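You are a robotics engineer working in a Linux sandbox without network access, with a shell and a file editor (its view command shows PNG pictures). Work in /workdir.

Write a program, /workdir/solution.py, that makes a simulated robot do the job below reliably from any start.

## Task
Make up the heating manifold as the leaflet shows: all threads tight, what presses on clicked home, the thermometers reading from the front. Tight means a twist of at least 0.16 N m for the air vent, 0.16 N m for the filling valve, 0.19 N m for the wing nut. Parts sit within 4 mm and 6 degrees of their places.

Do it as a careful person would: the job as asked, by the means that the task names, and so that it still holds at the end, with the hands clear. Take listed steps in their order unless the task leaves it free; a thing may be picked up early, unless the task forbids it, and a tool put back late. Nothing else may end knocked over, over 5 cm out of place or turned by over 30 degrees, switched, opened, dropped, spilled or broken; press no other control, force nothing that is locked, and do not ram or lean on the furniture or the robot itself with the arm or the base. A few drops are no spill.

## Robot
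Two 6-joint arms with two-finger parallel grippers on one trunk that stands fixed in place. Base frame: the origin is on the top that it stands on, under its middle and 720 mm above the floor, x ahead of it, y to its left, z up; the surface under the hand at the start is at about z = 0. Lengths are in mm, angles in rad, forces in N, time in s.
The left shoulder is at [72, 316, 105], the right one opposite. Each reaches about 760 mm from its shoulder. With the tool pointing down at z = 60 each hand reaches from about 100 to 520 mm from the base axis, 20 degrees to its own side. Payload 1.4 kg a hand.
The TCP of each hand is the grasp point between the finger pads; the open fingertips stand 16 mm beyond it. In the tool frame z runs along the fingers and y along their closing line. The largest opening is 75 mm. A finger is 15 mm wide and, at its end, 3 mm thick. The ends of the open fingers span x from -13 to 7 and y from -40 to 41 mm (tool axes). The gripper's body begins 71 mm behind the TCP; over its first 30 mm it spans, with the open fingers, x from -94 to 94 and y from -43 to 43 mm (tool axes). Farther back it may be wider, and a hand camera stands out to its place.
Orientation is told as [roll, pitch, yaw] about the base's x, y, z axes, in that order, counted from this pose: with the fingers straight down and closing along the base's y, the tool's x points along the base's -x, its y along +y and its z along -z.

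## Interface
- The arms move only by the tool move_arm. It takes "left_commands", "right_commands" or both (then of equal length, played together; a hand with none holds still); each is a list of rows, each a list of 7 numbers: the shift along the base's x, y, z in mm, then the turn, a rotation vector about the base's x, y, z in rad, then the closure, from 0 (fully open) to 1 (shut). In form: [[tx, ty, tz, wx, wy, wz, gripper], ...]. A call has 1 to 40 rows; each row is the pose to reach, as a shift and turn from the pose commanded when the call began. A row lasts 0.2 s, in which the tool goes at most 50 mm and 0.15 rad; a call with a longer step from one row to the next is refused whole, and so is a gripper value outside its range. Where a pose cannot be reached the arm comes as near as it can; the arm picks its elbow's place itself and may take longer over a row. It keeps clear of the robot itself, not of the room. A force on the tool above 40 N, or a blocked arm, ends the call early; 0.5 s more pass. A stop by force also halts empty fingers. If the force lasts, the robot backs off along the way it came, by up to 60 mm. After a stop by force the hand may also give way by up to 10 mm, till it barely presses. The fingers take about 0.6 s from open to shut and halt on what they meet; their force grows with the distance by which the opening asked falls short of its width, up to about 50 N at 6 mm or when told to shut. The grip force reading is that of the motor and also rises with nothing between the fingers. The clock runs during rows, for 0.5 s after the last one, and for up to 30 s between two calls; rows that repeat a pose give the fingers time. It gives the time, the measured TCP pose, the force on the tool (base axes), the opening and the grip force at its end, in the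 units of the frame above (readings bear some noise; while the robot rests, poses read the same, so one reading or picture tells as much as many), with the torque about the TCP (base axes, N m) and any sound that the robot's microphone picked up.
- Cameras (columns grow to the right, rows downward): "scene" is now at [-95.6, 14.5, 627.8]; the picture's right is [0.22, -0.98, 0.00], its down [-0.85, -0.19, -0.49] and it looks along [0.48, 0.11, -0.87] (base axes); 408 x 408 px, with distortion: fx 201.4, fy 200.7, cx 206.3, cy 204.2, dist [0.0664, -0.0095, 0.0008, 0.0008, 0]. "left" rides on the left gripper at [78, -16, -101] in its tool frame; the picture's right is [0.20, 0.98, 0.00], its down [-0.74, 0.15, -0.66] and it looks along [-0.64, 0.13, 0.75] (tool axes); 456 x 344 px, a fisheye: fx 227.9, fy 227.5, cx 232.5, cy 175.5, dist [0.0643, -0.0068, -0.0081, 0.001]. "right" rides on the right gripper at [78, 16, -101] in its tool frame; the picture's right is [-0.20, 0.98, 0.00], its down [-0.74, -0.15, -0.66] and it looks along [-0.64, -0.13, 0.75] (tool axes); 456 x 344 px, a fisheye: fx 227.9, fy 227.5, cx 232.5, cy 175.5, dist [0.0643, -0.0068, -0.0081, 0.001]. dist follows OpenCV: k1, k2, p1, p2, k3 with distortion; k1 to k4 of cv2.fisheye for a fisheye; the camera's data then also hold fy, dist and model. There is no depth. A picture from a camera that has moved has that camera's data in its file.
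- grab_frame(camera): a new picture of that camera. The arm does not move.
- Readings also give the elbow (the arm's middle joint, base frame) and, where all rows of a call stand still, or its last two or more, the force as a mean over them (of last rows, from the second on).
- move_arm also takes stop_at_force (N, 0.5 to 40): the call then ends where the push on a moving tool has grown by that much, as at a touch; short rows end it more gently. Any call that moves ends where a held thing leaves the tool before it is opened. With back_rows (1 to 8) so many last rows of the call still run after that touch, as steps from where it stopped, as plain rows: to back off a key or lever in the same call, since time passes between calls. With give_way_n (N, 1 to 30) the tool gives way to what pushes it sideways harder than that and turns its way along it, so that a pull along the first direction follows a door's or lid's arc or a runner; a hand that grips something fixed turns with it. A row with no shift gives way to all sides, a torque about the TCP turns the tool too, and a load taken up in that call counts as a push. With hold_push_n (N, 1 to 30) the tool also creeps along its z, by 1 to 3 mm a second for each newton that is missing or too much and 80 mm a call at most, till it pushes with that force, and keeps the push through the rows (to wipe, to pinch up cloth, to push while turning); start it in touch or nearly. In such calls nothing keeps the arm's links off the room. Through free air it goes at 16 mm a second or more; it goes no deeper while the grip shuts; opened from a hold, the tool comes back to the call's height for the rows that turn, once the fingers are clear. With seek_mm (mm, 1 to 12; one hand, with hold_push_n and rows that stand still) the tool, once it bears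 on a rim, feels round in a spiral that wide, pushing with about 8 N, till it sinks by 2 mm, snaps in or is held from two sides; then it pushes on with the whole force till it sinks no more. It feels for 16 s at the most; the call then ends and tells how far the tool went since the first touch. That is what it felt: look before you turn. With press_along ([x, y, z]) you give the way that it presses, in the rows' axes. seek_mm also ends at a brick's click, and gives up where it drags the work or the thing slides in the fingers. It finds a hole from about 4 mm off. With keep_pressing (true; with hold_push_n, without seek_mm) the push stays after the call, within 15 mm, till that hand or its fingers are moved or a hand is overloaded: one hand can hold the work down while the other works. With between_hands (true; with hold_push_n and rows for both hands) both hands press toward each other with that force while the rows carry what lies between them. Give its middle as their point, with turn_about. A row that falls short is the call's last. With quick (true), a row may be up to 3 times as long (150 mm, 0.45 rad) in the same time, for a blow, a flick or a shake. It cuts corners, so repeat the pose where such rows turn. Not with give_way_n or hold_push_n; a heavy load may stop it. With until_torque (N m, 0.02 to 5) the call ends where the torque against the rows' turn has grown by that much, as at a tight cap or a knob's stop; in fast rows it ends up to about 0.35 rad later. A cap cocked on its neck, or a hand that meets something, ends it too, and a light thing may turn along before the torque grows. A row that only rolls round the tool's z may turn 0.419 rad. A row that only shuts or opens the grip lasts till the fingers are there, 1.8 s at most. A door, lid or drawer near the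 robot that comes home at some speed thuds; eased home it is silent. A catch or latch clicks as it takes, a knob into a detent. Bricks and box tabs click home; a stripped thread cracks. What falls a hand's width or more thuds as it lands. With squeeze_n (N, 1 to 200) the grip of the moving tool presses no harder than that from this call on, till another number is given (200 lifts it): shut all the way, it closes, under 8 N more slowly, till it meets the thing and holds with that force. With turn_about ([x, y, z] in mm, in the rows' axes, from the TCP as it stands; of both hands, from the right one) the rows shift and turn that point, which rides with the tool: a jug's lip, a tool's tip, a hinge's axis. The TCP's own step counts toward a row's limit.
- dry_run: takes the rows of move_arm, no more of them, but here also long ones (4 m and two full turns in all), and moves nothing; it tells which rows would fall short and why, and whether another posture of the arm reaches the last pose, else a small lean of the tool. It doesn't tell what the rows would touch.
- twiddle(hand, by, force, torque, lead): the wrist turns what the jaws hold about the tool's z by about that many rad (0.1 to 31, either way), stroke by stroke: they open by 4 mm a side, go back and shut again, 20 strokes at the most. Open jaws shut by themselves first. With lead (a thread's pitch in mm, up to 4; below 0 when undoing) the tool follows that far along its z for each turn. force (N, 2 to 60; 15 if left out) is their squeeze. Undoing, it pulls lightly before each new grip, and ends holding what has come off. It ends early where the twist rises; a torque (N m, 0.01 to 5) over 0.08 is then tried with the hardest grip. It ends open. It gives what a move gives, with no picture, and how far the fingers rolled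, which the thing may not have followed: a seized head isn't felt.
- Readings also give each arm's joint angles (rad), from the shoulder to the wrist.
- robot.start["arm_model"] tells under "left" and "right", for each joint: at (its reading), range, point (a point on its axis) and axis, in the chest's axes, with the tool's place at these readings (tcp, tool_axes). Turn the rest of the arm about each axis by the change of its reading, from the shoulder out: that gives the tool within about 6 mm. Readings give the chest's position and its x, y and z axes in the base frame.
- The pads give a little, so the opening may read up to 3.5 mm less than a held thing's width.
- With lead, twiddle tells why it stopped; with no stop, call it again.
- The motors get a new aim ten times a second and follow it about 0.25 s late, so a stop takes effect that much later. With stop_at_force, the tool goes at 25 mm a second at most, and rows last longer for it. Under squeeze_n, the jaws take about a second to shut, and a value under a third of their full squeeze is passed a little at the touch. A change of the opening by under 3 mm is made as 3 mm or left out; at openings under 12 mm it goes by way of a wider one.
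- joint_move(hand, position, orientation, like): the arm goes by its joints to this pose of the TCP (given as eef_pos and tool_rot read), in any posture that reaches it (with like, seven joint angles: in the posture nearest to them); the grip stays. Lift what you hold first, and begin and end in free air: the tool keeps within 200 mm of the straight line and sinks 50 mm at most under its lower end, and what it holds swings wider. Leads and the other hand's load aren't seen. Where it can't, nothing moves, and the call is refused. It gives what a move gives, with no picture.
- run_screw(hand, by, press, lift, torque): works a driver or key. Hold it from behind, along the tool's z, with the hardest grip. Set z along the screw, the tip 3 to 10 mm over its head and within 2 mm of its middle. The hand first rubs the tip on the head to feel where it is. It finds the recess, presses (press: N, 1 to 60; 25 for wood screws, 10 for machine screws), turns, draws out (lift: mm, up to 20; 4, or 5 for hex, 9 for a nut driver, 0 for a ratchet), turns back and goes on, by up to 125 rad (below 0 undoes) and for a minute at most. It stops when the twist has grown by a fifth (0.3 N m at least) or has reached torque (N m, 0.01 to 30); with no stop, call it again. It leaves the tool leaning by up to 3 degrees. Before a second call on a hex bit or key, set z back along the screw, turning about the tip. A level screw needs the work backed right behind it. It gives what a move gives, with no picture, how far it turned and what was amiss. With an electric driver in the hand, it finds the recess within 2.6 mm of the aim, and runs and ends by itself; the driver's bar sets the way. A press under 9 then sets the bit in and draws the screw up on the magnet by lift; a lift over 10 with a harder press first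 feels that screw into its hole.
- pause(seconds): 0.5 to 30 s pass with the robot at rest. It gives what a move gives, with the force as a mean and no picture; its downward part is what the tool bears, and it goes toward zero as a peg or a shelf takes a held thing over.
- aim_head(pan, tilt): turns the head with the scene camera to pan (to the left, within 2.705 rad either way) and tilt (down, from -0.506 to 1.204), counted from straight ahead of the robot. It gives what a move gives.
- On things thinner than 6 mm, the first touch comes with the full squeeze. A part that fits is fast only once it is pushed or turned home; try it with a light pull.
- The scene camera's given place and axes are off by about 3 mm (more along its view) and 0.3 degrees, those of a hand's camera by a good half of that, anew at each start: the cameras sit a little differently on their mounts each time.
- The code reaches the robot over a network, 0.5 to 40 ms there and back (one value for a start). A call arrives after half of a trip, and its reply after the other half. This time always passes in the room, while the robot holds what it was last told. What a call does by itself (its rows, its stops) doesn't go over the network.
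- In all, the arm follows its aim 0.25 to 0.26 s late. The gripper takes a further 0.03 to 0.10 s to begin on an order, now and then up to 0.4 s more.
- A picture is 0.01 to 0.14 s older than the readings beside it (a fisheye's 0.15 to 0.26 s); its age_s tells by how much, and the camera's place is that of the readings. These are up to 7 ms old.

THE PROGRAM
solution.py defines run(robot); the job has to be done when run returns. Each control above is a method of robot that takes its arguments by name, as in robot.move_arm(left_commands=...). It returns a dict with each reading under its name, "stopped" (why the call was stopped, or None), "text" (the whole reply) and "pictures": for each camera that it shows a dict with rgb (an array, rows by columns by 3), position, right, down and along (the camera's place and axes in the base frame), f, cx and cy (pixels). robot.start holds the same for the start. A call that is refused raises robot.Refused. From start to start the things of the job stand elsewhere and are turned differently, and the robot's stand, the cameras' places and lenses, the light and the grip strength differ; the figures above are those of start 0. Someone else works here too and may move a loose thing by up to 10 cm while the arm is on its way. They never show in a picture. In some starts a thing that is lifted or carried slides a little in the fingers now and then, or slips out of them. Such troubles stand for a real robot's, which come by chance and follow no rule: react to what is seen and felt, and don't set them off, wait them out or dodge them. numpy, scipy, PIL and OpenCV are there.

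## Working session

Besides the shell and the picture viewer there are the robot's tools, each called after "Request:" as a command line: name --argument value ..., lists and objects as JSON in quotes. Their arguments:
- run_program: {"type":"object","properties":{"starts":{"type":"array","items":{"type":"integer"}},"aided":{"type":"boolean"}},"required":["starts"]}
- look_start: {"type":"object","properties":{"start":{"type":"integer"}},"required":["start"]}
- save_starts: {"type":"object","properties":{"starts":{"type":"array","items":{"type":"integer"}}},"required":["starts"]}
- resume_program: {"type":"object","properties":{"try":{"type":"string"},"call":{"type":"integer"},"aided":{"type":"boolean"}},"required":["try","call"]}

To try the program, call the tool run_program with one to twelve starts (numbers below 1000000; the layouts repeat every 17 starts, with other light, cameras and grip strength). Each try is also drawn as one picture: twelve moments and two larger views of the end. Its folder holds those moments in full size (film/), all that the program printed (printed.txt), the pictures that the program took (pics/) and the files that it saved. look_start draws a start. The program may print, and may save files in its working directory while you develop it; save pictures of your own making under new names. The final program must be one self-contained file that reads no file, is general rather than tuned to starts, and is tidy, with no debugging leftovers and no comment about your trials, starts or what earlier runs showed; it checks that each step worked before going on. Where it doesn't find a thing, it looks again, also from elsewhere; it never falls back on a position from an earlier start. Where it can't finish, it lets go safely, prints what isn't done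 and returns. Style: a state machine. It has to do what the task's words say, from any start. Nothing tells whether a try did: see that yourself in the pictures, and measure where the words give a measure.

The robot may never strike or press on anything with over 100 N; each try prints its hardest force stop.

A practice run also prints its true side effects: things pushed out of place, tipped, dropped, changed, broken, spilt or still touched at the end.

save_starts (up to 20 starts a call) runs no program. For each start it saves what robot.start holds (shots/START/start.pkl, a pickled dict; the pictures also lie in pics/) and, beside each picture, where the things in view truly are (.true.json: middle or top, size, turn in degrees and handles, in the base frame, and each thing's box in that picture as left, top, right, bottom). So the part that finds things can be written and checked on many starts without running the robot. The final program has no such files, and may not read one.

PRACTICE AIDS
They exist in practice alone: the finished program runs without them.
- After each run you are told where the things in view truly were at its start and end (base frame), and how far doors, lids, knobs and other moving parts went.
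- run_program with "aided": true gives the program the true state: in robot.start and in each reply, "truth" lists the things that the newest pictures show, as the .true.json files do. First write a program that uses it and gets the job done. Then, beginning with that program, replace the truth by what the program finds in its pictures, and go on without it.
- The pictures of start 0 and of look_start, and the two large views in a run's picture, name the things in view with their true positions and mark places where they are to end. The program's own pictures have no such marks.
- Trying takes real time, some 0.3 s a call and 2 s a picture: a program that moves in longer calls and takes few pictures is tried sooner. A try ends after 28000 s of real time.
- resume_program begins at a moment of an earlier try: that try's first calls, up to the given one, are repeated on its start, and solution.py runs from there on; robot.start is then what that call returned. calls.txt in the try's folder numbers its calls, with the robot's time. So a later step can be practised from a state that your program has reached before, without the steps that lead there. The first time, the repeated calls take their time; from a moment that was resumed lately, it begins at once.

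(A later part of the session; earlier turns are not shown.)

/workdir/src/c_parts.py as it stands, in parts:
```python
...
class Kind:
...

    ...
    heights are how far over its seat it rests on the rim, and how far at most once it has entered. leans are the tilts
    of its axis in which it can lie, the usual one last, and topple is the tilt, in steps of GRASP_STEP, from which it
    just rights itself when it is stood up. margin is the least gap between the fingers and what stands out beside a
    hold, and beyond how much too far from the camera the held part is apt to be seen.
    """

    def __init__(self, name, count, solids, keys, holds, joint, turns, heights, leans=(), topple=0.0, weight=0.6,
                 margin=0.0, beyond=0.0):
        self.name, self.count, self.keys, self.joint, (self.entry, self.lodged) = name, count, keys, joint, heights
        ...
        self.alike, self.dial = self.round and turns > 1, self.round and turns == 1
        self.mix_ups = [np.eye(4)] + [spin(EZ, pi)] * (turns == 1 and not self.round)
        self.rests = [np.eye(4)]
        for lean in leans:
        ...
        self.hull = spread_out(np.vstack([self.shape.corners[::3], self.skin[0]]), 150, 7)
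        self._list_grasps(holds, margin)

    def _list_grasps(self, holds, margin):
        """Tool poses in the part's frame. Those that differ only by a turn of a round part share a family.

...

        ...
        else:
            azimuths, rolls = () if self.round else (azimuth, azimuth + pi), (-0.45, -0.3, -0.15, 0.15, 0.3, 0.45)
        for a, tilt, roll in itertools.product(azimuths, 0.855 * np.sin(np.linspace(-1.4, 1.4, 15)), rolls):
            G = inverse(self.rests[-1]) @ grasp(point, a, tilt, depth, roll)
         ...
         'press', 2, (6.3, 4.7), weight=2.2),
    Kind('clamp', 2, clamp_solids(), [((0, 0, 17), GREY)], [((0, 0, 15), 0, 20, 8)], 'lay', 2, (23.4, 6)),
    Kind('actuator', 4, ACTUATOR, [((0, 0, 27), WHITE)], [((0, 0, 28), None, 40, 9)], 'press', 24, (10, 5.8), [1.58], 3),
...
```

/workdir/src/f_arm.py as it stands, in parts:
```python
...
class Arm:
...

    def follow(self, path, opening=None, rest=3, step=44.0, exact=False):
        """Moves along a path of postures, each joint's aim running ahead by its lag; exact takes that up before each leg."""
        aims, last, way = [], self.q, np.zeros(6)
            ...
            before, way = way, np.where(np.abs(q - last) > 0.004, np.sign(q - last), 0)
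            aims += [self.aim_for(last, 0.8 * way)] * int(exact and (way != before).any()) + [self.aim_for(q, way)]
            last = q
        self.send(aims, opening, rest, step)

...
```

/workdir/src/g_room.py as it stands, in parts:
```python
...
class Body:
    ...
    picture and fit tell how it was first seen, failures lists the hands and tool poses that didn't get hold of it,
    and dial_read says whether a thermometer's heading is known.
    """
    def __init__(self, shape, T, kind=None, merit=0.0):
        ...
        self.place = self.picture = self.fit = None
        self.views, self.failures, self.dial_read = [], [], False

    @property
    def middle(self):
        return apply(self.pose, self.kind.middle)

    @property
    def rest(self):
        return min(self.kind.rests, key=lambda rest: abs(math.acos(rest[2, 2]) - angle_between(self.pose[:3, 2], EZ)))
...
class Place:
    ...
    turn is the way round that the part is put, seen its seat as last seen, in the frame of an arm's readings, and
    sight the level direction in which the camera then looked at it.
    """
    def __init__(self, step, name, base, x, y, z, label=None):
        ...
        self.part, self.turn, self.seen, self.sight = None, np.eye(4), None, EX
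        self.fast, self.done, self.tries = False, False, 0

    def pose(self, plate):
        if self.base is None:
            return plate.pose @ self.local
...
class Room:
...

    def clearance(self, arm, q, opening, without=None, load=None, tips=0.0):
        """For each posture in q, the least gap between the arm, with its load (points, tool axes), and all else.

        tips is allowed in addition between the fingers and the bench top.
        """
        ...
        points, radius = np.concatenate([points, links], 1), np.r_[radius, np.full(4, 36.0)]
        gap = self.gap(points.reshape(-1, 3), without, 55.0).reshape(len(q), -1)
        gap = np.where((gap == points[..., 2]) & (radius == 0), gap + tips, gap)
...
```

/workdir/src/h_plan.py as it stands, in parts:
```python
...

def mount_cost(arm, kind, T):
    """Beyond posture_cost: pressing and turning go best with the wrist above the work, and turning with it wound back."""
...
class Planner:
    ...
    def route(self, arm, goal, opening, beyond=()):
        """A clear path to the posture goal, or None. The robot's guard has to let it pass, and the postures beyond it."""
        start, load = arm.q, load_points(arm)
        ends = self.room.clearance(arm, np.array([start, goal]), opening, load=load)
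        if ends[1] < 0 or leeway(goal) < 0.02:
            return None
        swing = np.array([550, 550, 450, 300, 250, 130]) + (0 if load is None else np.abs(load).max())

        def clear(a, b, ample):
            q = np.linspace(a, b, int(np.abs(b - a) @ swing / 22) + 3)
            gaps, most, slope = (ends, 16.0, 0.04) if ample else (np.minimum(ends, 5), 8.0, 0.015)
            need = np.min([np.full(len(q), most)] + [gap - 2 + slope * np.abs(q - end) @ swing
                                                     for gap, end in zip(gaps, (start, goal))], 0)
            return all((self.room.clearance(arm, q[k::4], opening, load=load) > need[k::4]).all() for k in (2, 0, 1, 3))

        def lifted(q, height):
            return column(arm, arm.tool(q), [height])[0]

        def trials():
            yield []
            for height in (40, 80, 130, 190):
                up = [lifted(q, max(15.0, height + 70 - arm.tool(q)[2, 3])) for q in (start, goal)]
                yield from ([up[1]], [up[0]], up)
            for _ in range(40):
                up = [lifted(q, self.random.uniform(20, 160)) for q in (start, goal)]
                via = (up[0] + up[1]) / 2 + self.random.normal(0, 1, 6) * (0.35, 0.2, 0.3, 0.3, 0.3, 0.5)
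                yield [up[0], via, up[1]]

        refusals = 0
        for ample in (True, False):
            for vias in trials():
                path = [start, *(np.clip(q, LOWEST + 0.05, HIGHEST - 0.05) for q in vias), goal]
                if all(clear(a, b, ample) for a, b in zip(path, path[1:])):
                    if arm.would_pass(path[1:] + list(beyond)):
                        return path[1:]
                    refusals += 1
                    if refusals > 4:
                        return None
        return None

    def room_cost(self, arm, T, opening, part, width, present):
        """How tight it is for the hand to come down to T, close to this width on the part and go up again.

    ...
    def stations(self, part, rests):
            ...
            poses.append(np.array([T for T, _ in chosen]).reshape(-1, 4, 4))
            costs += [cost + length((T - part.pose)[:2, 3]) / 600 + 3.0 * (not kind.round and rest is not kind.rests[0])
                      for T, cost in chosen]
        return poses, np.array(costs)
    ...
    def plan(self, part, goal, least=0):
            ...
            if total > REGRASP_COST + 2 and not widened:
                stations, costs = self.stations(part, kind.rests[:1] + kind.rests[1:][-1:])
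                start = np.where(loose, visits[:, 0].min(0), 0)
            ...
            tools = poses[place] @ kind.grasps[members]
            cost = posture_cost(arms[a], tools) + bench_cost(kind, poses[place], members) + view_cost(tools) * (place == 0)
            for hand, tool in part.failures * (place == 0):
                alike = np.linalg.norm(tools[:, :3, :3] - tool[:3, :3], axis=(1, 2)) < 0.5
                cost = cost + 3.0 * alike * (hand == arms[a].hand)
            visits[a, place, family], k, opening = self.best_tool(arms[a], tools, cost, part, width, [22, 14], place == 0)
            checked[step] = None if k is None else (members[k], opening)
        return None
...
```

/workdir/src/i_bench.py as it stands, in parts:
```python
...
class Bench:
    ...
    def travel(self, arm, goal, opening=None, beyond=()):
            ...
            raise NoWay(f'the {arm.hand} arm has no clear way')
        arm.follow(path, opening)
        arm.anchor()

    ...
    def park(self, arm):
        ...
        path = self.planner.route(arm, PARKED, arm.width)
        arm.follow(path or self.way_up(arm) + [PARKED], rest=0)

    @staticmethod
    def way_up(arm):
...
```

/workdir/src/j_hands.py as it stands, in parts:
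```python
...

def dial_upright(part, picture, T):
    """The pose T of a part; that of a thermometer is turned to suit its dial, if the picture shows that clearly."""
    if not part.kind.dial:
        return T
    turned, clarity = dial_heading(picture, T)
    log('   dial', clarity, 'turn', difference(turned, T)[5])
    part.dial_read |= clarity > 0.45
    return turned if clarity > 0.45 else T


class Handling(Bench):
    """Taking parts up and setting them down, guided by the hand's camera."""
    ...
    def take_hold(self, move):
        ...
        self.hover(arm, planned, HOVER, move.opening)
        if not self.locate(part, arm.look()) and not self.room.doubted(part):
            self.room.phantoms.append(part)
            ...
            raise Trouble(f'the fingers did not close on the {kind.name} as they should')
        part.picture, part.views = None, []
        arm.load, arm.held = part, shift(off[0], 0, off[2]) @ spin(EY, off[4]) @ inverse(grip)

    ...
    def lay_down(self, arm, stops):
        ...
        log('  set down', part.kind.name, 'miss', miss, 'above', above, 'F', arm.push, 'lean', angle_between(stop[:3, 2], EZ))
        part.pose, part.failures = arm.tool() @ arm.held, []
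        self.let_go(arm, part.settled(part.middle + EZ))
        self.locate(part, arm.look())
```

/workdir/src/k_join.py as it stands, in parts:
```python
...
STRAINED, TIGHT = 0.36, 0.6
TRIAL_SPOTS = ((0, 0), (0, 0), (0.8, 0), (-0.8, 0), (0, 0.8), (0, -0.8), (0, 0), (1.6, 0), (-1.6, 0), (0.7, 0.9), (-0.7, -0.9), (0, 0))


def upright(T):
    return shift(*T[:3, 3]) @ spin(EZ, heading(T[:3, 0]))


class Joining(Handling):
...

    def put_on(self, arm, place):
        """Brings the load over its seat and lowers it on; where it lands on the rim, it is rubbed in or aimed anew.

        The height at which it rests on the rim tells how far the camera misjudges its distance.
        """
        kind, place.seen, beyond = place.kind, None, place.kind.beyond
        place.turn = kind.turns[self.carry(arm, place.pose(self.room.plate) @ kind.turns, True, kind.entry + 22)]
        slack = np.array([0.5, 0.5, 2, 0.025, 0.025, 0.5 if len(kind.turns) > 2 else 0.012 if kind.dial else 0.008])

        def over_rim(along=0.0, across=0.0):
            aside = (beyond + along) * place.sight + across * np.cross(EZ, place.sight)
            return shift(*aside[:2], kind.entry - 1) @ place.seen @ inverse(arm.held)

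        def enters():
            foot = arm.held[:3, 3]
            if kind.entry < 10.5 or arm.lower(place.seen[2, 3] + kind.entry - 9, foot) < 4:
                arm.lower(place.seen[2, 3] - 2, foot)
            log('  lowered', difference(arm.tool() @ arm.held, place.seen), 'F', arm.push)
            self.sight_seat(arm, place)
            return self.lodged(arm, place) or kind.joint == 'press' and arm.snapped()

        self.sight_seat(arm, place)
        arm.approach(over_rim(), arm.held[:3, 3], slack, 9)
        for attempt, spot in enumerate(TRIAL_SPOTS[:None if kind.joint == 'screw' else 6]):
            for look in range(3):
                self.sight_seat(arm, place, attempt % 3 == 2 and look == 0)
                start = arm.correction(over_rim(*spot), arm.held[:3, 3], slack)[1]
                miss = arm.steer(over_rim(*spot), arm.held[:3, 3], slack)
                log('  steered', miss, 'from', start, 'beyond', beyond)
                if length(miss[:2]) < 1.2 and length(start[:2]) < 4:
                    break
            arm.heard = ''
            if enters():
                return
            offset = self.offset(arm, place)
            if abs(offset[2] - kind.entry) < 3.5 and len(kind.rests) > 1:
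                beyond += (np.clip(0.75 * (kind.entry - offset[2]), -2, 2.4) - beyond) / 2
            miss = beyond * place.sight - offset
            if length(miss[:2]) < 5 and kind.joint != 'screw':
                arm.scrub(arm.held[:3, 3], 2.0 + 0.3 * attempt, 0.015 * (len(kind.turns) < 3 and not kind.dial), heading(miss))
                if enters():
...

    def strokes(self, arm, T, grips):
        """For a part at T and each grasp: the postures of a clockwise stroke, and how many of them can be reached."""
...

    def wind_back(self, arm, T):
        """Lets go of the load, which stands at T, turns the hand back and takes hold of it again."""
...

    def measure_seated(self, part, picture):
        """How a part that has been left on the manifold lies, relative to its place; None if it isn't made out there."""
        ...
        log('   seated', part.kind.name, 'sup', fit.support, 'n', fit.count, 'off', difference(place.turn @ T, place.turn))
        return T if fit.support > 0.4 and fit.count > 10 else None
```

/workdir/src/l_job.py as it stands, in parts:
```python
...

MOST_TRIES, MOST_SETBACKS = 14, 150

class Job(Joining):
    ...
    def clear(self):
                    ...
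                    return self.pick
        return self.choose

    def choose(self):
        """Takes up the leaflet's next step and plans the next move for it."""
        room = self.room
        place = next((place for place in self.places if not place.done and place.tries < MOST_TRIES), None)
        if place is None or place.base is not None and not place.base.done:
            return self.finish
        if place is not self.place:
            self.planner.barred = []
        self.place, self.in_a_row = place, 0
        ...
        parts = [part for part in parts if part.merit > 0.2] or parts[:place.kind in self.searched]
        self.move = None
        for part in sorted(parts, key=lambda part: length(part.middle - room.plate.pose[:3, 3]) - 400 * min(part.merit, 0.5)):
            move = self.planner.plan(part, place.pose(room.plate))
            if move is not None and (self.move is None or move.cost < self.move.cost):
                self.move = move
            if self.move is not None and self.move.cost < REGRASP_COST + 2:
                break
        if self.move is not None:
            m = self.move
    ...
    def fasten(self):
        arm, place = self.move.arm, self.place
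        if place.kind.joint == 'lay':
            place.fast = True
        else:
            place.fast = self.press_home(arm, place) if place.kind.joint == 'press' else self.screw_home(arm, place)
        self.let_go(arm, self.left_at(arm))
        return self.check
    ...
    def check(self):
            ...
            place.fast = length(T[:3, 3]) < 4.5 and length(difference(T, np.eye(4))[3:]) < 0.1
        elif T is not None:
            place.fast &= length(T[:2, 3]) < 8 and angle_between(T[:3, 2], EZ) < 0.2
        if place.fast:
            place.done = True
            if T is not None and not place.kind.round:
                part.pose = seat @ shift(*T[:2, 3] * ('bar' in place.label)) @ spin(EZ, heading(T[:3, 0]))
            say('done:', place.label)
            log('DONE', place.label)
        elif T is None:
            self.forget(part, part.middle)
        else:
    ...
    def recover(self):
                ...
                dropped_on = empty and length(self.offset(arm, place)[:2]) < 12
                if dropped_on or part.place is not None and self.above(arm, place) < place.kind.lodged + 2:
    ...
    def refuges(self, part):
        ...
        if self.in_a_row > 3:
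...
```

View /workdir/v/a.png

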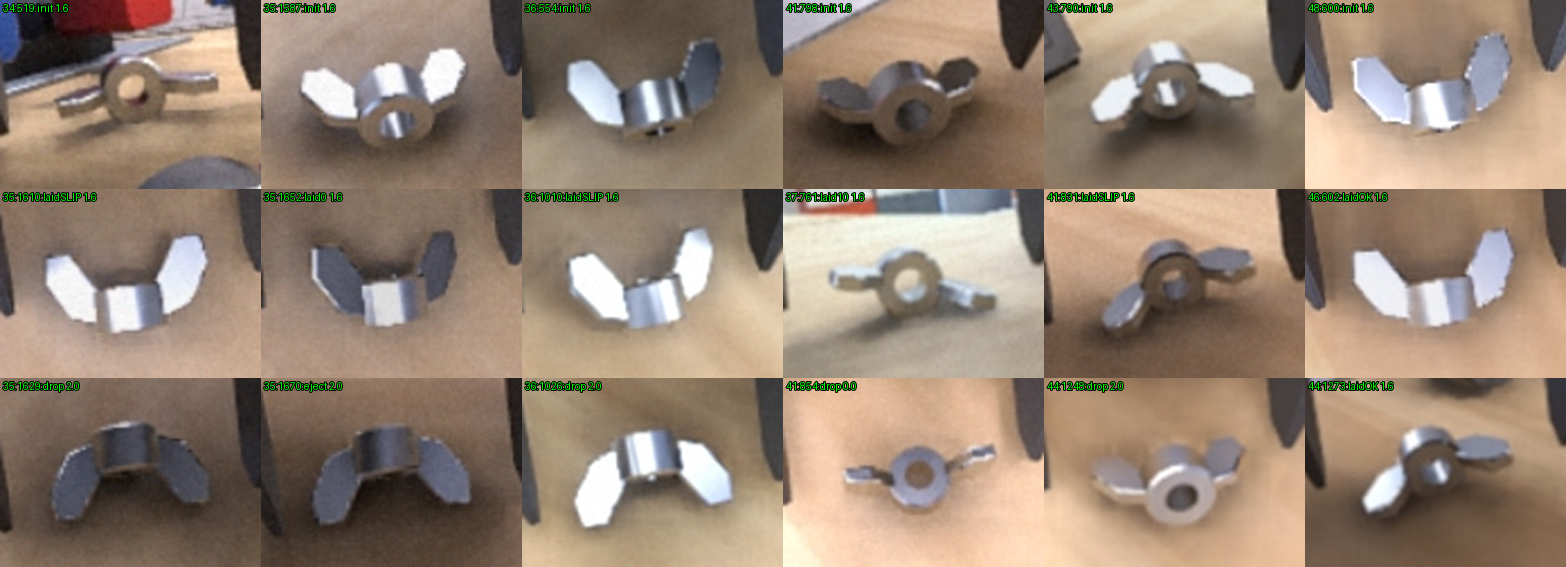

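```bash
cd /workdir; cat dev/ed.py | head -20; cat > /tmp/e1.py <<'E'
from ed import *
# ---- parts
sub('c_', """    hold, and beyond how much too far from the camera the held part is apt to be seen.
""", """    hold, and beyond how much too far from the camera the held part is apt to be seen. askew lists the turns about the
    upright and the rolls with which a long part can still be taken.
""")
sub('c_', "margin=0.0, beyond=0.0):", "margin=0.0, beyond=0.0, askew=((0,), (-0.45, -0.3, -0.15, 0.15, 0.3, 0.45))):")
sub('c_', "        self.mix_ups = [np.eye(4)] + [spin(EZ, pi)] * (turns == 1 and not self.round)\n",
 "        self.mix_ups = [np.eye(4)] if self.round or turns == 2 else [np.eye(4), spin(EZ, pi)] if turns == 1 else self.turns[:12:2]\n")
sub('c_', "self._list_grasps(holds, margin)\n", "self._list_grasps(holds, margin, *askew)\n")
sub('c_', "def _list_grasps(self, holds, margin):", "def _list_grasps(self, holds, margin, skews, rolls):")
sub('c_', "            azimuths, rolls = () if self.round else (azimuth, azimuth + pi), (-0.45, -0.3, -0.15, 0.15, 0.3, 0.45)\n",
 "            azimuths = () if self.round else np.add.outer((azimuth, azimuth + pi), skews).ravel()\n")
sub('c_', "'lay', 2, (23.4, 6)),", "'lay', 2, (23.4, 6),\n         askew=((-0.75, -0.5, -0.25, 0.25, 0.5, 0.75), (-0.1, 0, 0.1))),")
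sub('c_', "of its axis in which it can lie, the usual one last,", "of its axis in which it can lie, the steady one first,")
# ---- arm
sub('f_', """    def follow(self, path, opening=None, rest=3, step=44.0, exact=False):
        \"\"\"Moves along a path of postures, each joint's aim running ahead by its lag; exact takes that up before each leg.\"\"\"""",
"""    def follow(self, path, opening=None, rest=3, step=44.0, exact=False, halt=0):
        \"\"\"Moves along a path of postures, each joint's aim running ahead by its lag.

        exact takes that lag up before each leg, and halt is the number of rows for which it waits at each corner.
        \"\"\"""")
sub('f_', "            aims += [self.aim_for(last, 0.8 * way)] * int(exact and (way != before).any()) + [self.aim_for(q, way)]\n",
 "            aims += aims[-1:] * halt + [self.aim_for(last, 0.8 * way)] * int(exact and (way != before).any())\n            aims.append(self.aim_for(q, way))\n")
# ---- room
sub('g_', """    and dial_read says whether a thermometer's heading is known.""", """    and stays are the poses in which it has been set down.""")
sub('g_', "self.views, self.failures, self.dial_read = [], [], False", "self.views, self.failures, self.stays = [], [], []")
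sub('g_', """    sight the level direction in which the camera then looked at it.""", """    sight the level direction in which the camera then looked at it. turned is how far the part has been screwed on.""")
sub('g_', "self.fast, self.done, self.tries = False, False, 0", "self.fast, self.done, self.tries, self.turned = False, False, 0, 0.0")
sub('g_', """    def pose(self, plate):
        if self.base is None:""", """    @property
    def threaded(self):
        return self.part is not None and self.turned > 2

    def pose(self, plate):
        if self.base is None:""")
sub('g_', "    def clearance(self, arm, q, opening, without=None, load=None, tips=0.0):", "    def clearance(self, arm, q, opening, without=None, load=None, tips=0.0, most=19.0):")
sub('g_', "tips is allowed in addition between the fingers and the bench top.", "tips is allowed in addition between the fingers and the bench top; gaps over most are not told apart.")
sub('g_', "without, 55.0)", "without, most + 36)")
# ---- planner
between('h_', "        start, load = arm.q, load_points(arm)\n", "    def room_cost(", '''        start, load = arm.q, load_points(arm)
        ends = self.room.clearance(arm, np.array([start, goal]), opening, load=load)
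        if ends[1] < 0 or leeway(goal) < 0.02:
            return None
        swing = np.array([550, 550, 450, 300, 250, 130]) + (0 if load is None else np.abs(load).max())
        marks = np.array([0 * CAMERA, CAMERA])

        def clear(a, b, most, slope):
            """Near either end the gap may be small; it has to grow with the level distance from there."""
            q = np.linspace(a, b, int(np.abs(b - a) @ swing / 22) + 3)
            spots = apply(arm.tool(np.r_[[start, goal], q]), marks)[..., :2]
            away = np.linalg.norm(spots[2:, None] - spots[:2], axis=3).max(2)
            need = np.minimum((np.minimum(ends, 3 + most / 4) - 2 + slope * away).min(1), most)
            return all((self.room.clearance(arm, q[k::4], opening, load=load, most=most + 1) > need[k::4]).all()
                       for k in (2, 0, 1, 3))

        def lifted(q, height, upright):
            return column(arm, arm.tool(q), [height])[0] if upright else arm.raised(q, [height])[0]

        def trials(count):
            yield []
            for level, upright in itertools.product((110, 150, 200, 260), (False, True)):
                up = [lifted(q, max(20.0, level - arm.tool(q)[2, 3]), upright) for q in (start, goal)]
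                yield from ([up[1]], [up[0]], up)
            for k in range(count):
                up = [lifted(q, self.random.uniform(20, 160), k % 2) for q in (start, goal)]
                via = (up[0] + up[1]) / 2 + self.random.normal(0, 1, 6) * (0.35, 0.2, 0.3, 0.3, 0.3, 0.5)
                yield [up[0], via, up[1]]

        refusals = 0
        for most, slope, count in ((30, 0.3, 8), (16, 0.2, 40), (8, 0.06, 40)):
            for vias in trials(count):
                path = [start, *(np.clip(q, LOWEST + 0.05, HIGHEST - 0.05) for q in vias), goal]
                if all(clear(a, b, most, slope) for a, b in zip(path, path[1:])):
                    if arm.would_pass(path[1:] + list(beyond)):
                        return path[1:]
                    refusals += 1
                    if refusals > 6:
                        return None
        return None

''')
sub('h_', """            costs += [cost + length((T - part.pose)[:2, 3]) / 600 + 3.0 * (not kind.round and rest is not kind.rests[0])
                      for T, cost in chosen]""", """            shaky = 7.0 * any(rest is other for other in kind.rests[2:])
            costs += [cost + shaky + length((T - part.pose)[:2, 3]) / 600
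                      + 3.0 * sum(length((T - stay)[:3, 2:] * (40, 1)) < 30 for stay in part.stays) for T, cost in chosen]""")
sub('h_', "self.stations(part, kind.rests[:1] + kind.rests[1:][-1:])", "self.stations(part, kind.rests)")
sub('h_', """            visits[a, place, family], k, opening = self.best_tool(arms[a], tools, cost, part, width, [22, 14], place == 0)
""", """            part.pose = poses[place]
            visits[a, place, family], k, opening = self.best_tool(arms[a], tools, cost, part, width, [22, 14], True)
            part.pose = poses[0]
""")
# ---- bench
sub('i_', "        arm.follow(path, opening)\n", "        arm.follow(path, opening, halt=2)\n")
sub('i_', "[PARKED], rest=0)\n\n    @static", "[PARKED], rest=0, halt=2)\n\n    @static")
# ---- hands
between('j_', "def dial_upright(", "class Handling", '''def dial_upright(part, picture, T):
    """The pose T of a part; that of a thermometer is turned to suit its dial, if the picture shows that clearly."""
    if not part.kind.dial:
        return T
    turned, clarity = dial_heading(picture, T)
    log('   dial', clarity, 'turn', difference(turned, T)[5])
    return turned if clarity > (0.3 if length(difference(turned, T)) < 0.12 else 0.45) else T


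''')
sub('j_', "        if not self.locate(part, arm.look()) and not self.room.doubted(part):", "        if not (self.locate(part, arm.look()) or self.room.doubted(part) or part.place and part.place.threaded):")
sub('j_', """        part.picture, part.views = None, []
""", """        if not arm.firm and len(kind.rests) == 1:
            grip = min(kind.grasps[~kind.loose], key=lambda G: length((G - grip)[:3, :3]))
        part.picture, part.views = None, []
""")
sub('j_', "        part.pose, part.failures = arm.tool() @ arm.held, []\n", "        part.pose, part.failures, part.stays = arm.tool() @ arm.held, [], part.stays + [stop]\n")
# ---- joining
between('k_', "TRIAL_SPOTS =", "\n\ndef upright", "SPOTS = np.array(list(itertools.product(np.arange(-4, 4.1, 0.4), repeat=2)))\n")
between('k_', "    def put_on(", "    def strokes(", '''    def put_on(self, arm, place):
        """Brings the load over its seat and lowers it on; where it lands on the rim, it is rubbed in or aimed anew.

        Spots are counted along and across the line of sight. hope tells for each how likely the way in is there, and
        drift how far from its aim the load lands. The height of the rim tells how far the camera misjudges its distance.
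        """
        kind, place.seen, place.turned = place.kind, None, 0.0
        place.turn = kind.turns[self.carry(arm, place.pose(self.room.plate) @ kind.turns, True, kind.entry + 22)]
        slack = np.array([0.5, 0.5, 2, 0.025, 0.025, 0.5 if len(kind.turns) > 2 else 0.012 if kind.dial else 0.008])
        hope, drift = (1 + (SPOTS ** 2).sum(1) / 6) ** -3, np.array([-kind.beyond, 0.0])

        def axes():
            return np.array([place.sight, np.cross(EZ, place.sight)])

        def over_rim():
            aside = (SPOTS[np.argmax(hope)] - drift) @ axes()
            return shift(*aside[:2], kind.entry - 1) @ place.seen @ inverse(arm.held)

        def enters():
            foot = arm.held[:3, 3]
            if kind.entry < 10.5 or arm.lower(place.seen[2, 3] + kind.entry - 9, foot) < 4:
                arm.lower(place.seen[2, 3] - 2, foot)
            log('  lowered', difference(arm.tool() @ arm.held, place.seen), 'F', arm.push)
            self.sight_seat(arm, place)
            return self.lodged(arm, place) or kind.joint == 'press' and arm.snapped()

        self.sight_seat(arm, place)
        arm.approach(over_rim(), arm.held[:3, 3], slack, 9)
        for attempt in range(16 if kind.joint == 'screw' else 6):
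            for look in range(3):
                self.sight_seat(arm, place, attempt % 3 == 2 and look == 0)
                start = arm.correction(over_rim(), arm.held[:3, 3], slack)[1]
                miss = arm.steer(over_rim(), arm.held[:3, 3], slack)
                log('  steered', miss, 'from', start, 'spot', SPOTS[np.argmax(hope)], 'drift', drift)
                if length(miss[:2]) < 1.2 and length(start[:2]) < 4:
                    break
            arm.heard = ''
            if enters():
                return
            offset = self.offset(arm, place)
            rim = offset[2] - kind.entry
            landing = axes() @ offset + (0.75 * rim * (abs(rim) < 4 and len(kind.rests) > 1), 0)
            drift = np.clip(drift + np.clip(landing - SPOTS[np.argmax(hope)], -2.5, 2.5) * max(0.35, 0.7 - 0.15 * attempt), -4, 4)
            hope = hope * (1 - 0.6 * np.exp(-((SPOTS - landing) ** 2).sum(1) / 1.1))
            if length(landing) < 5 and kind.joint != 'screw':
                turn = 0.015 * (len(kind.turns) < 3 and not kind.dial)
                arm.scrub(arm.held[:3, 3], 2.0 + 0.3 * attempt, turn, heading(-landing @ axes()))
                if enters():
                    return
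            arm.rise(max(kind.entry + 9 - self.offset(arm, place)[2], 6))
            arm.anchor()
        raise Trouble(f'the {kind.name} does not go onto its place')

    def press_home(self, arm, place):
        """Presses the load till it snaps. If it does not, it is to be put on anew, and then pressed a little harder."""
        if not arm.snapped():
            arm.bear_down(arm.held[:3, 3], min(27 + place.tries, 35))
            self.sight_seat(arm, place)
        if not arm.snapped():
            place.part.place = place.part = None
            place.tries += 1
            raise Trouble(f'the {place.kind.name} does not snap home')

''')
between('k_', "    def wind_back(", "    def measure_seated(", '''    def turning_grasps(self, arm, part, T):
        """The grasps in which the arm can turn a part that stands at T, each with a merit, the best first."""
        kind, found = part.kind, []
        usable = np.nonzero(~kind.loose & (kind.grasps[:, 2, 2] < -0.85))[0]
        q, count = self.strokes(arm, T, kind.grasps[usable])
        flaw = (30 * (1 + kind.grasps[usable, 2, 2]) + 14 * (kind.widths[usable] < kind.widths[0])
                + 8 * np.ptp(q[:, :25, :3], axis=1).sum(1))
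        for k in np.argsort(flaw - np.minimum(count, 38) + 100 * (count < 5))[:16]:
            clear = self.clear_part(arm, part, q[k, :count[k]], kind.widths[usable[k]])
            if clear > 4:
                found.append((min(clear, 38) - flaw[k], usable[k]))
        return sorted(found, reverse=True)

    def turning_move(self, part):
        """The best way for either arm to take hold of a part that stands on its thread, or None."""
        kind, moves = part.kind, []
        for arm in self.arms:
            for merit, number in self.turning_grasps(arm, part, part.pose):
                tool, width = part.pose @ kind.grasps[number], kind.widths[number]
                cost, _, opening = self.planner.best_tool(arm, [tool], [0], part, width, [22, 14], True)
                if cost < np.inf:
                    cost += failure_cost(part, arm, tool[None])[0] - merit / 4
                    moves.append(Move(arm, part, number, opening, None, cost))
        return min(moves, key=lambda move: move.cost, default=None)

    def way_back(self, arm, T, opening):
        """A good grasp of the load, which stands at T, and the path on which the open hand turns back to it; or None."""
        part, old = arm.load, inverse(T) @ arm.tool()
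        grasps = self.turning_grasps(arm, part, T)
        for (merit, number), full in itertools.product(grasps, (0, 2 * pi)):
            grip = part.kind.grasps[number]
            back = (heading(grip[:3, 1]) - heading(old[:3, 1])) % (2 * pi) - full
            rest = difference(spin(EZ, -back) @ grip, old)
            path = arm.near_joints(np.array([shift(z=min(8, 60 * t)) @ T @ spin(EZ, t * back) @ nudged(old, t * rest)
                                             for t in np.linspace(0, 1, 14)[1:]]))
            steady = leeway(path).min() > 0 and np.abs(np.diff(np.r_[[arm.q], path], axis=0)).max() < 0.6
            if (merit > grasps[0][0] - 10 and steady and abs(path[-1] - arm.joints(T @ grip)).max() < 0.15
                    and self.clear_part(arm, part, np.r_[path, [arm.joints(T @ grip)]], opening) > len(path)):
                return number, path
        return None

    def wind_back(self, arm, T):
        """Lets go of the load, which stands at T, turns the hand back and takes hold again; says whether there is a way."""
        part, kind = arm.load, arm.load.kind
        opening = min(kind.size[:2].max() + 24, OPEN)
        way = self.way_back(arm, T, opening)
        if way is None:
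            log('   NO WAY BACK', kind.name)
            return False
        number, path = way
        arm.load, part.pose, tool = None, T, T @ kind.grasps[number]
        arm.grip(opening)
        arm.follow(path)
        arm.anchor()
        arm.steer(tool, PAD, GRASP_SLACK, 4)
        arm.lower(apply(tool, PAD)[2], PAD)
        arm.grip(0)
        log('   regrip tilt %.2f' % math.acos(-tool[2, 2]), difference(arm.tool(), tool), 'w', arm.width)
        if abs(arm.width - kind.widths[number] + 1) > 5:
            raise Trouble(f'the fingers did not close on the {kind.name} as they should')
        arm.load, arm.held = part, inverse(arm.tool()) @ T
        return True

    def screw_home(self, arm, place):
        """Turns the load, stroke by stroke, till it is tight or has to be taken anew; says whether it is tight."""
        def standing():
            T = upright(arm.tool() @ arm.held)
            return shift(*(place.seen - T)[:2, 3]) @ T

        first, tight = place.turned, False
        for _ in range(30):
            pace = 0.7 if self.above(arm, place) > 4 and place.threaded else 0.3 if place.kind.round else 0.2
            was_tight, (angle, tight) = tight, self.stroke(arm, standing(), 6 if place.turned < 6 else 2, pace)
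            self.sight_seat(arm, place)
            if not (place.threaded or self.lodged(arm, place)):
                place.part.place = place.part = None
                raise Trouble(f'the {place.kind.name} sits on the rim')
            place.turned += angle
            log('   turned', place.turned, 'above', self.above(arm, place), 'tight', tight)
            if tight and self.above(arm, place) < 3 + 2 * (was_tight and place.turned > 12):
                return True
            if place.turned > 70 or not self.wind_back(arm, standing()):
                break
        place.tries -= 0.9 * (first + 0.8 < place.turned < 50)
        return False

''')
sub('k_', """        return T if fit.support > 0.4 and fit.count > 10 else None""",
"""        expected = length((fit.pose - starts[0])[:3, 3]) < 7
        return T if fit.support > (0.4 if expected else 0.6) and fit.count > 10 else None""")
sub('h_', """            for hand, tool in part.failures * (place == 0):
                alike = np.linalg.norm(tools[:, :3, :3] - tool[:3, :3], axis=(1, 2)) < 0.5
                cost = cost + 3.0 * alike * (hand == arms[a].hand)
""", "")
sub('h_', "            cost = posture_cost(arms[a], tools) + bench_cost(kind, poses[place], members) + view_cost(tools) * (place == 0)\n",
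"""            cost = posture_cost(arms[a], tools) + bench_cost(kind, poses[place], members)
            if place == 0:
                cost = cost + view_cost(tools) + failure_cost(part, arms[a], tools)
""")
sub('h_', "def mount_cost(", '''def failure_cost(part, arm, tools):
    """How often the arm has failed to get hold of the part with its tool turned much like each of these."""
    return sum((3.0 * (np.linalg.norm(tools[:, :3, :3] - tool[:3, :3], axis=(1, 2)) < 0.5)
                for hand, tool in part.failures if hand == arm.hand), np.zeros(len(tools)))


def mount_cost(''')
# ---- job
sub('l_', "MOST_TRIES, MOST_SETBACKS = 14, 150", "MOST_TRIES, MOST_SETBACKS, MOST_TIME = 20, 150, 11000")
sub('l_', """        place = next((place for place in self.places if not place.done and place.tries < MOST_TRIES), None)
        if place is None or place.base is not None and not place.base.done:
            return self.finish
""", """        place = next((place for place in self.places if not place.done and place.tries < MOST_TRIES), None)
        if place is None or max(arm.reply['t'] for arm in self.arms) > MOST_TIME or any(
                not other.done and other.step < place.step and other.kind.joint == 'lay' for other in self.places):
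            return self.finish
""")
sub('l_', """        self.move = None
        for part in sorted(parts, key=lambda part: length(part.middle - room.plate.pose[:3, 3]) - 400 * min(part.merit, 0.5)):
            move = self.planner.plan(part, place.pose(room.plate))
            if move is not None and (self.move is None or move.cost < self.move.cost):
                self.move = move
            if self.move is not None and self.move.cost < REGRASP_COST + 2:
                break
""", """        self.move = self.turning_move(place.part) if place.part and place.kind.joint == 'screw' else None
        for part in sorted(parts, key=lambda part: length(part.middle - room.plate.pose[:3, 3]) - 400 * min(part.merit, 0.5)):
            if self.move is not None and (part.place or self.move.cost < REGRASP_COST + 2):
                break
            move = self.planner.plan(part, place.pose(room.plate))
            if move is not None and (self.move is None or move.cost < self.move.cost) and not (part.place and move.stops is not None):
                self.move = move
""")
sub('l_', """        if place.kind.joint == 'lay':
            place.fast = True
        else:
            place.fast = self.press_home(arm, place) if place.kind.joint == 'press' else self.screw_home(arm, place)
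""", """        if place.kind.joint == 'press':
            self.press_home(arm, place)
        place.fast = place.kind.joint != 'screw' or self.screw_home(arm, place)
""")
between('l_', "        elif T is None:\n            self.forget(part, part.middle)", "        return self.choose\n\n    def recover", """        elif T is not None:
            part.pose = seat @ T
            if place.kind.joint == 'lay' or T[2, 3] > place.kind.lodged + 2 and not place.threaded:
                part.place = place.part = None
        elif not place.threaded:
            self.forget(part, part.middle)
""")
sub('l_', "if dropped_on or part.place is not None and self.above(arm, place) < place.kind.lodged + 2:",
 "if dropped_on or place.threaded or part.place is not None and self.above(arm, place) < place.kind.lodged + 2:")
sub('l_', """        \"\"\"Poses on the bench in which the load would lie as it did when it was taken up.\"\"\"
        T = part.settled(part.middle + EZ)
        stops = self.planner.stations(part, [shift(*-T[:2, 3]) @ T])[0][0]
""", """        \"\"\"Poses on the bench in which the load may be left; a round one is to lie as it did when it was taken up.\"\"\"
        T = part.settled(part.middle + EZ)
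        rests = [shift(*-T[:2, 3]) @ T] if part.kind.round else part.kind.rests[:2]
        stops = np.concatenate(self.planner.stations(part, rests)[0])
""")
E
PYTHONPATH=dev python3 /tmp/e1.py; grep -n "dial_read" src/*.py; cd dev; python3 p2.py 19 44 330 'red bar'; python3 p2.py 19 46 467 'left clamp';  python3 p2.py 19 48 374 'right clamp'; python3 p2.py 19 35 1580 'left wing nut'; python3 p2.py 19 38 716 'left wing nut'; python3 p2.py 19 44 1204 'left wing nut'
```

```text
def sub(f,a,b,n=1):
    f=f if '/' in f else next(p for p in __import__('glob').glob('/workdir/src/*.py') if p.split('/')[-1].startswith(f))
    s=open(f).read(); assert s.count(a)>=1,(f,a); assert n!=1 or s.count(a)==1,('twice',f,a); open(f,'w').write(s.replace(a,b))
def between(f,a,b,new):
    """replace from the start of a up to (not including) b"""
    f=f if '/' in f else next(p for p in __import__('glob').glob('/workdir/src/*.py') if p.split('/')[-1].startswith(f))
    s=open(f).read(); i=s.index(a); j=s.index(b,i+1) if b else len(s); open(f,'w').write(s[:i]+new+s[j:])
red bar [205. 216.  28.] yaw -2.84 lean 0.01 cost 9.73 iters 15 0s
    left 0 [205. 216.   2.] yaw -2.84 lean 0.01 fam 6 w 36  tilt 0.39 c 0.40  q [ 0.41 -0.5   2.56  0.86  1.26 -0.82]
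    left 6 [255. 150.   0.] yaw -1.05 lean 0.00 fam 6 w 36  tilt 0.39 c 0.36 toll 8.46 q [ 0.75 -0.08  2.27  0.86  1.92  1.24]
    right 6 [255. 150.   0.] yaw -1.05 lean 0.00 fam 6 w 36  tilt 0.39 c 0.35 toll 8.46 q [1.18 0.71 1.21 0.93 1.79 0.72]
    right -1 [ 458. -148.   19.] yaw 0.00 lean 0.00 fam 6 w 36  tilt 0.39 c 0.15  q [ 0.29  0.57  1.37  1.11  1.2  -1.16]
clamp [ 663. -474.    9.] yaw 1.33 lean 0.00 cost 16.54 iters 19 0s
    right 0 [ 663. -474.   -0.] yaw 1.33 lean 0.00 fam 306 w 50 L tilt 0.73 c 7.12  q [-0.2   1.14  0.59  0.79  2.    0.68]
    right 98 [ 305. -475.    0.] yaw 2.09 lean 0.00 fam 306 w 50 L tilt 0.73 c 4.79 toll 4.60 q [-0.82 -0.19  2.53  0.17  1.13 -0.44]
    right 98 [ 305. -475.    0.] yaw 2.09 lean 0.00 fam 15 w 20  tilt 0.13 c 0.02 toll 4.60 q [-0.66  0.2   2.    0.79  1.61  0.38]
    right -1 [404. -34.  47.] yaw -0.00 lean 0.00 fam 15 w 20  tilt 0.13 c 0.02  q [ 0.7   0.59  1.24  1.37  1.46 -2.45]
clamp [ 674. -336.    9.] yaw 1.33 lean 0.00 cost 15.77 iters 24 0s
    right 0 [ 674. -336.    0.] yaw 1.33 lean 0.00 fam 38 w 48 L tilt 0.80 c 6.70  q [-0.15  1.04  0.82  0.65  1.09 -0.61]
    right 34 [ 480. -350.    0.] yaw 0.52 lean 0.00 fam 38 w 48 L tilt 0.80 c 4.70 toll 4.36 q [-0.08  0.2   2.22 -0.06  1.69  0.06]
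    right 34 [ 480. -350.    0.] yaw 0.52 lean 0.00 fam 16 w 20  tilt 0.00 c 0.00 toll 4.36 q [-0.05  0.79  1.12  1.24  1.59 -0.62]
    right -1 [ 405. -167.   47.] yaw 0.00 lean 0.00 fam 16 w 20  tilt 0.00 c 0.00  q [0.34 0.56 1.33 1.28 1.59 0.29]
clamp [ 480. -245.    7.] yaw 0.01 lean 0.00 cost 13.46 iters 91 1s
    right 0 [ 480. -245.   -2.] yaw 0.01 lean 0.00 fam 51 w 40 L tilt 0.19 c 4.84  q [0.08 0.58 1.49 0.91 1.65 0.77]
    right 4 [ 430. -325.    0.] yaw 0.00 lean 0.00 fam 51 w 40 L tilt 0.20 c 4.46 toll 4.16 q [-0.12  0.39  1.76  0.81  1.61  0.58]
    right 4 [ 430. -325.    0.] yaw 0.00 lean 0.00 fam 16 w 20  tilt 0.00 c 0.00 toll 4.16 q [-0.05  0.6   1.44  1.11  1.59 -0.09]
    right -1 [ 405. -167.   47.] yaw 0.00 lean 0.00 fam 16 w 20  tilt 0.00 c 0.00  q [0.34 0.56 1.33 1.28 1.59 0.29]
wing nut [ 517. -558.    9.] yaw -0.78 lean 1.57 cost 18.2 iters 14 1s
    right 0 [ 509. -550.    9.] yaw -0.78 lean 1.57 fam 8 w 44  tilt 0.26 c 0.25  q [-0.53  1.04  0.66  1.15  1.64  0.26]
    right 1387 [ 436. -490.    9.] yaw -2.09 lean 1.57 fam 8 w 44  tilt 0.26 c 0.07 toll 11.16 q [-0.52  0.58  1.47  1.06  1.84  1.6 ]
    right 1387 [ 436. -490.    9.] yaw -2.09 lean 1.57 fam 49 w 44  tilt 0.79 c 1.06 toll 11.16 q [-0.75  0.7   1.36  1.25  0.82 -1.86]
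    right 95 [ 430. -500.    0.] yaw 1.05 lean 0.00 fam 47 w 44  tilt 0.65 c 0.41 toll 4.16 q [-0.85  0.8   1.34  1.2   0.96  1.2 ]
    right 95 [ 430. -500.    0.] yaw 1.05 lean 0.00 fam 40 w 44  tilt 0.26 c 0.07 toll 4.16 q [-0.3   0.65  1.41  1.11  1.83 -1.32]
    right -1 [404.  71.  64.] yaw 0.00 lean 0.00 fam 40 w 44  tilt 0.26 c 0.53  q [0.72 1.2  0.24 1.86 1.39 0.71]
wing nut [ 597. -581.    9.] yaw -2.15 lean 1.57 cost 28.68 iters 49 4s
    right 0 [ 604. -572.    9.] yaw -2.15 lean 1.57 fam 425 w 22 L tilt 0.61 c 6.01  q [-0.49  0.96  0.92  0.62  1.61  0.09]
    right 1361 [ 440. -531.    9.] yaw 2.62 lean 1.57 fam 425 w 22 L tilt 0.61 c 5.03 toll 11.28 q [-0.42  0.67  1.38  1.14  2.17  1.72]
    right 1361 [ 440. -531.    9.] yaw 2.62 lean 1.57 fam 49 w 44  tilt 0.79 c 1.06 toll 11.28 q [-0.58  0.16  2.26 -0.1   1.52 -0.03]
    right 61 [ 430. -525.    0.] yaw 0.52 lean 0.00 fam 47 w 44  tilt 0.65 c 0.41 toll 4.30 q [-0.91  0.52  1.83  0.66  0.92  1.76]
    right 61 [ 430. -525.    0.] yaw 0.52 lean 0.00 fam 36 w 44  tilt 0.00 c 0.00 toll 4.30 q [-0.48  0.72  1.23  1.16  1.56 -0.99]
    right -1 [408. -30.  64.] yaw -0.00 lean 0.00 fam 36 w 44  tilt 0.00 c 0.09  q [0.61 0.84 0.75 1.51 1.54 0.63]
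wing nut [776. 195.   8.] yaw 0.32 lean 2.00 cost None iters 2 1s
wing nut [ 666. -569.    9.] yaw -3.04 lean 1.57 cost 31.55 iters 29 2s
    right 0 [ 677. -568.    9.] yaw -3.04 lean 1.57 fam 555 w 46 L tilt 0.81 c 7.94  q [-0.42  1.21  0.51  0.62  1.62  0.26]
    right 1228 [ 486. -415.    9.] yaw -2.09 lean 1.57 fam 555 w 46 L tilt 0.81 c 5.38 toll 11.41 q [-0.48  0.4   1.9   0.32  0.96 -0.54]
    right 1228 [ 486. -415.    9.] yaw -2.09 lean 1.57 fam 49 w 44  tilt 0.79 c 1.06 toll 11.41 q [-0.52  0.69  1.4   1.07  0.8  -1.47]
    right 47 [ 280. -550.    0.] yaw 0.52 lean 0.00 fam 47 w 44  tilt 0.65 c 0.41 toll 4.66 q [-1.27  0.46  1.92  0.95  0.96  1.39]
    right 47 [ 280. -550.    0.] yaw 0.52 lean 0.00 fam 38 w 44  tilt 0.13 c 0.02 toll 4.66 q [-0.66  0.4   1.76  1.05  1.71 -1.09]
    right -1 [403. -28.  64.] yaw 0.00 lean 0.00 fam 38 w 44  tilt 0.13 c 0.17  q [0.57 1.14 0.24 1.89 1.49 0.66]
```

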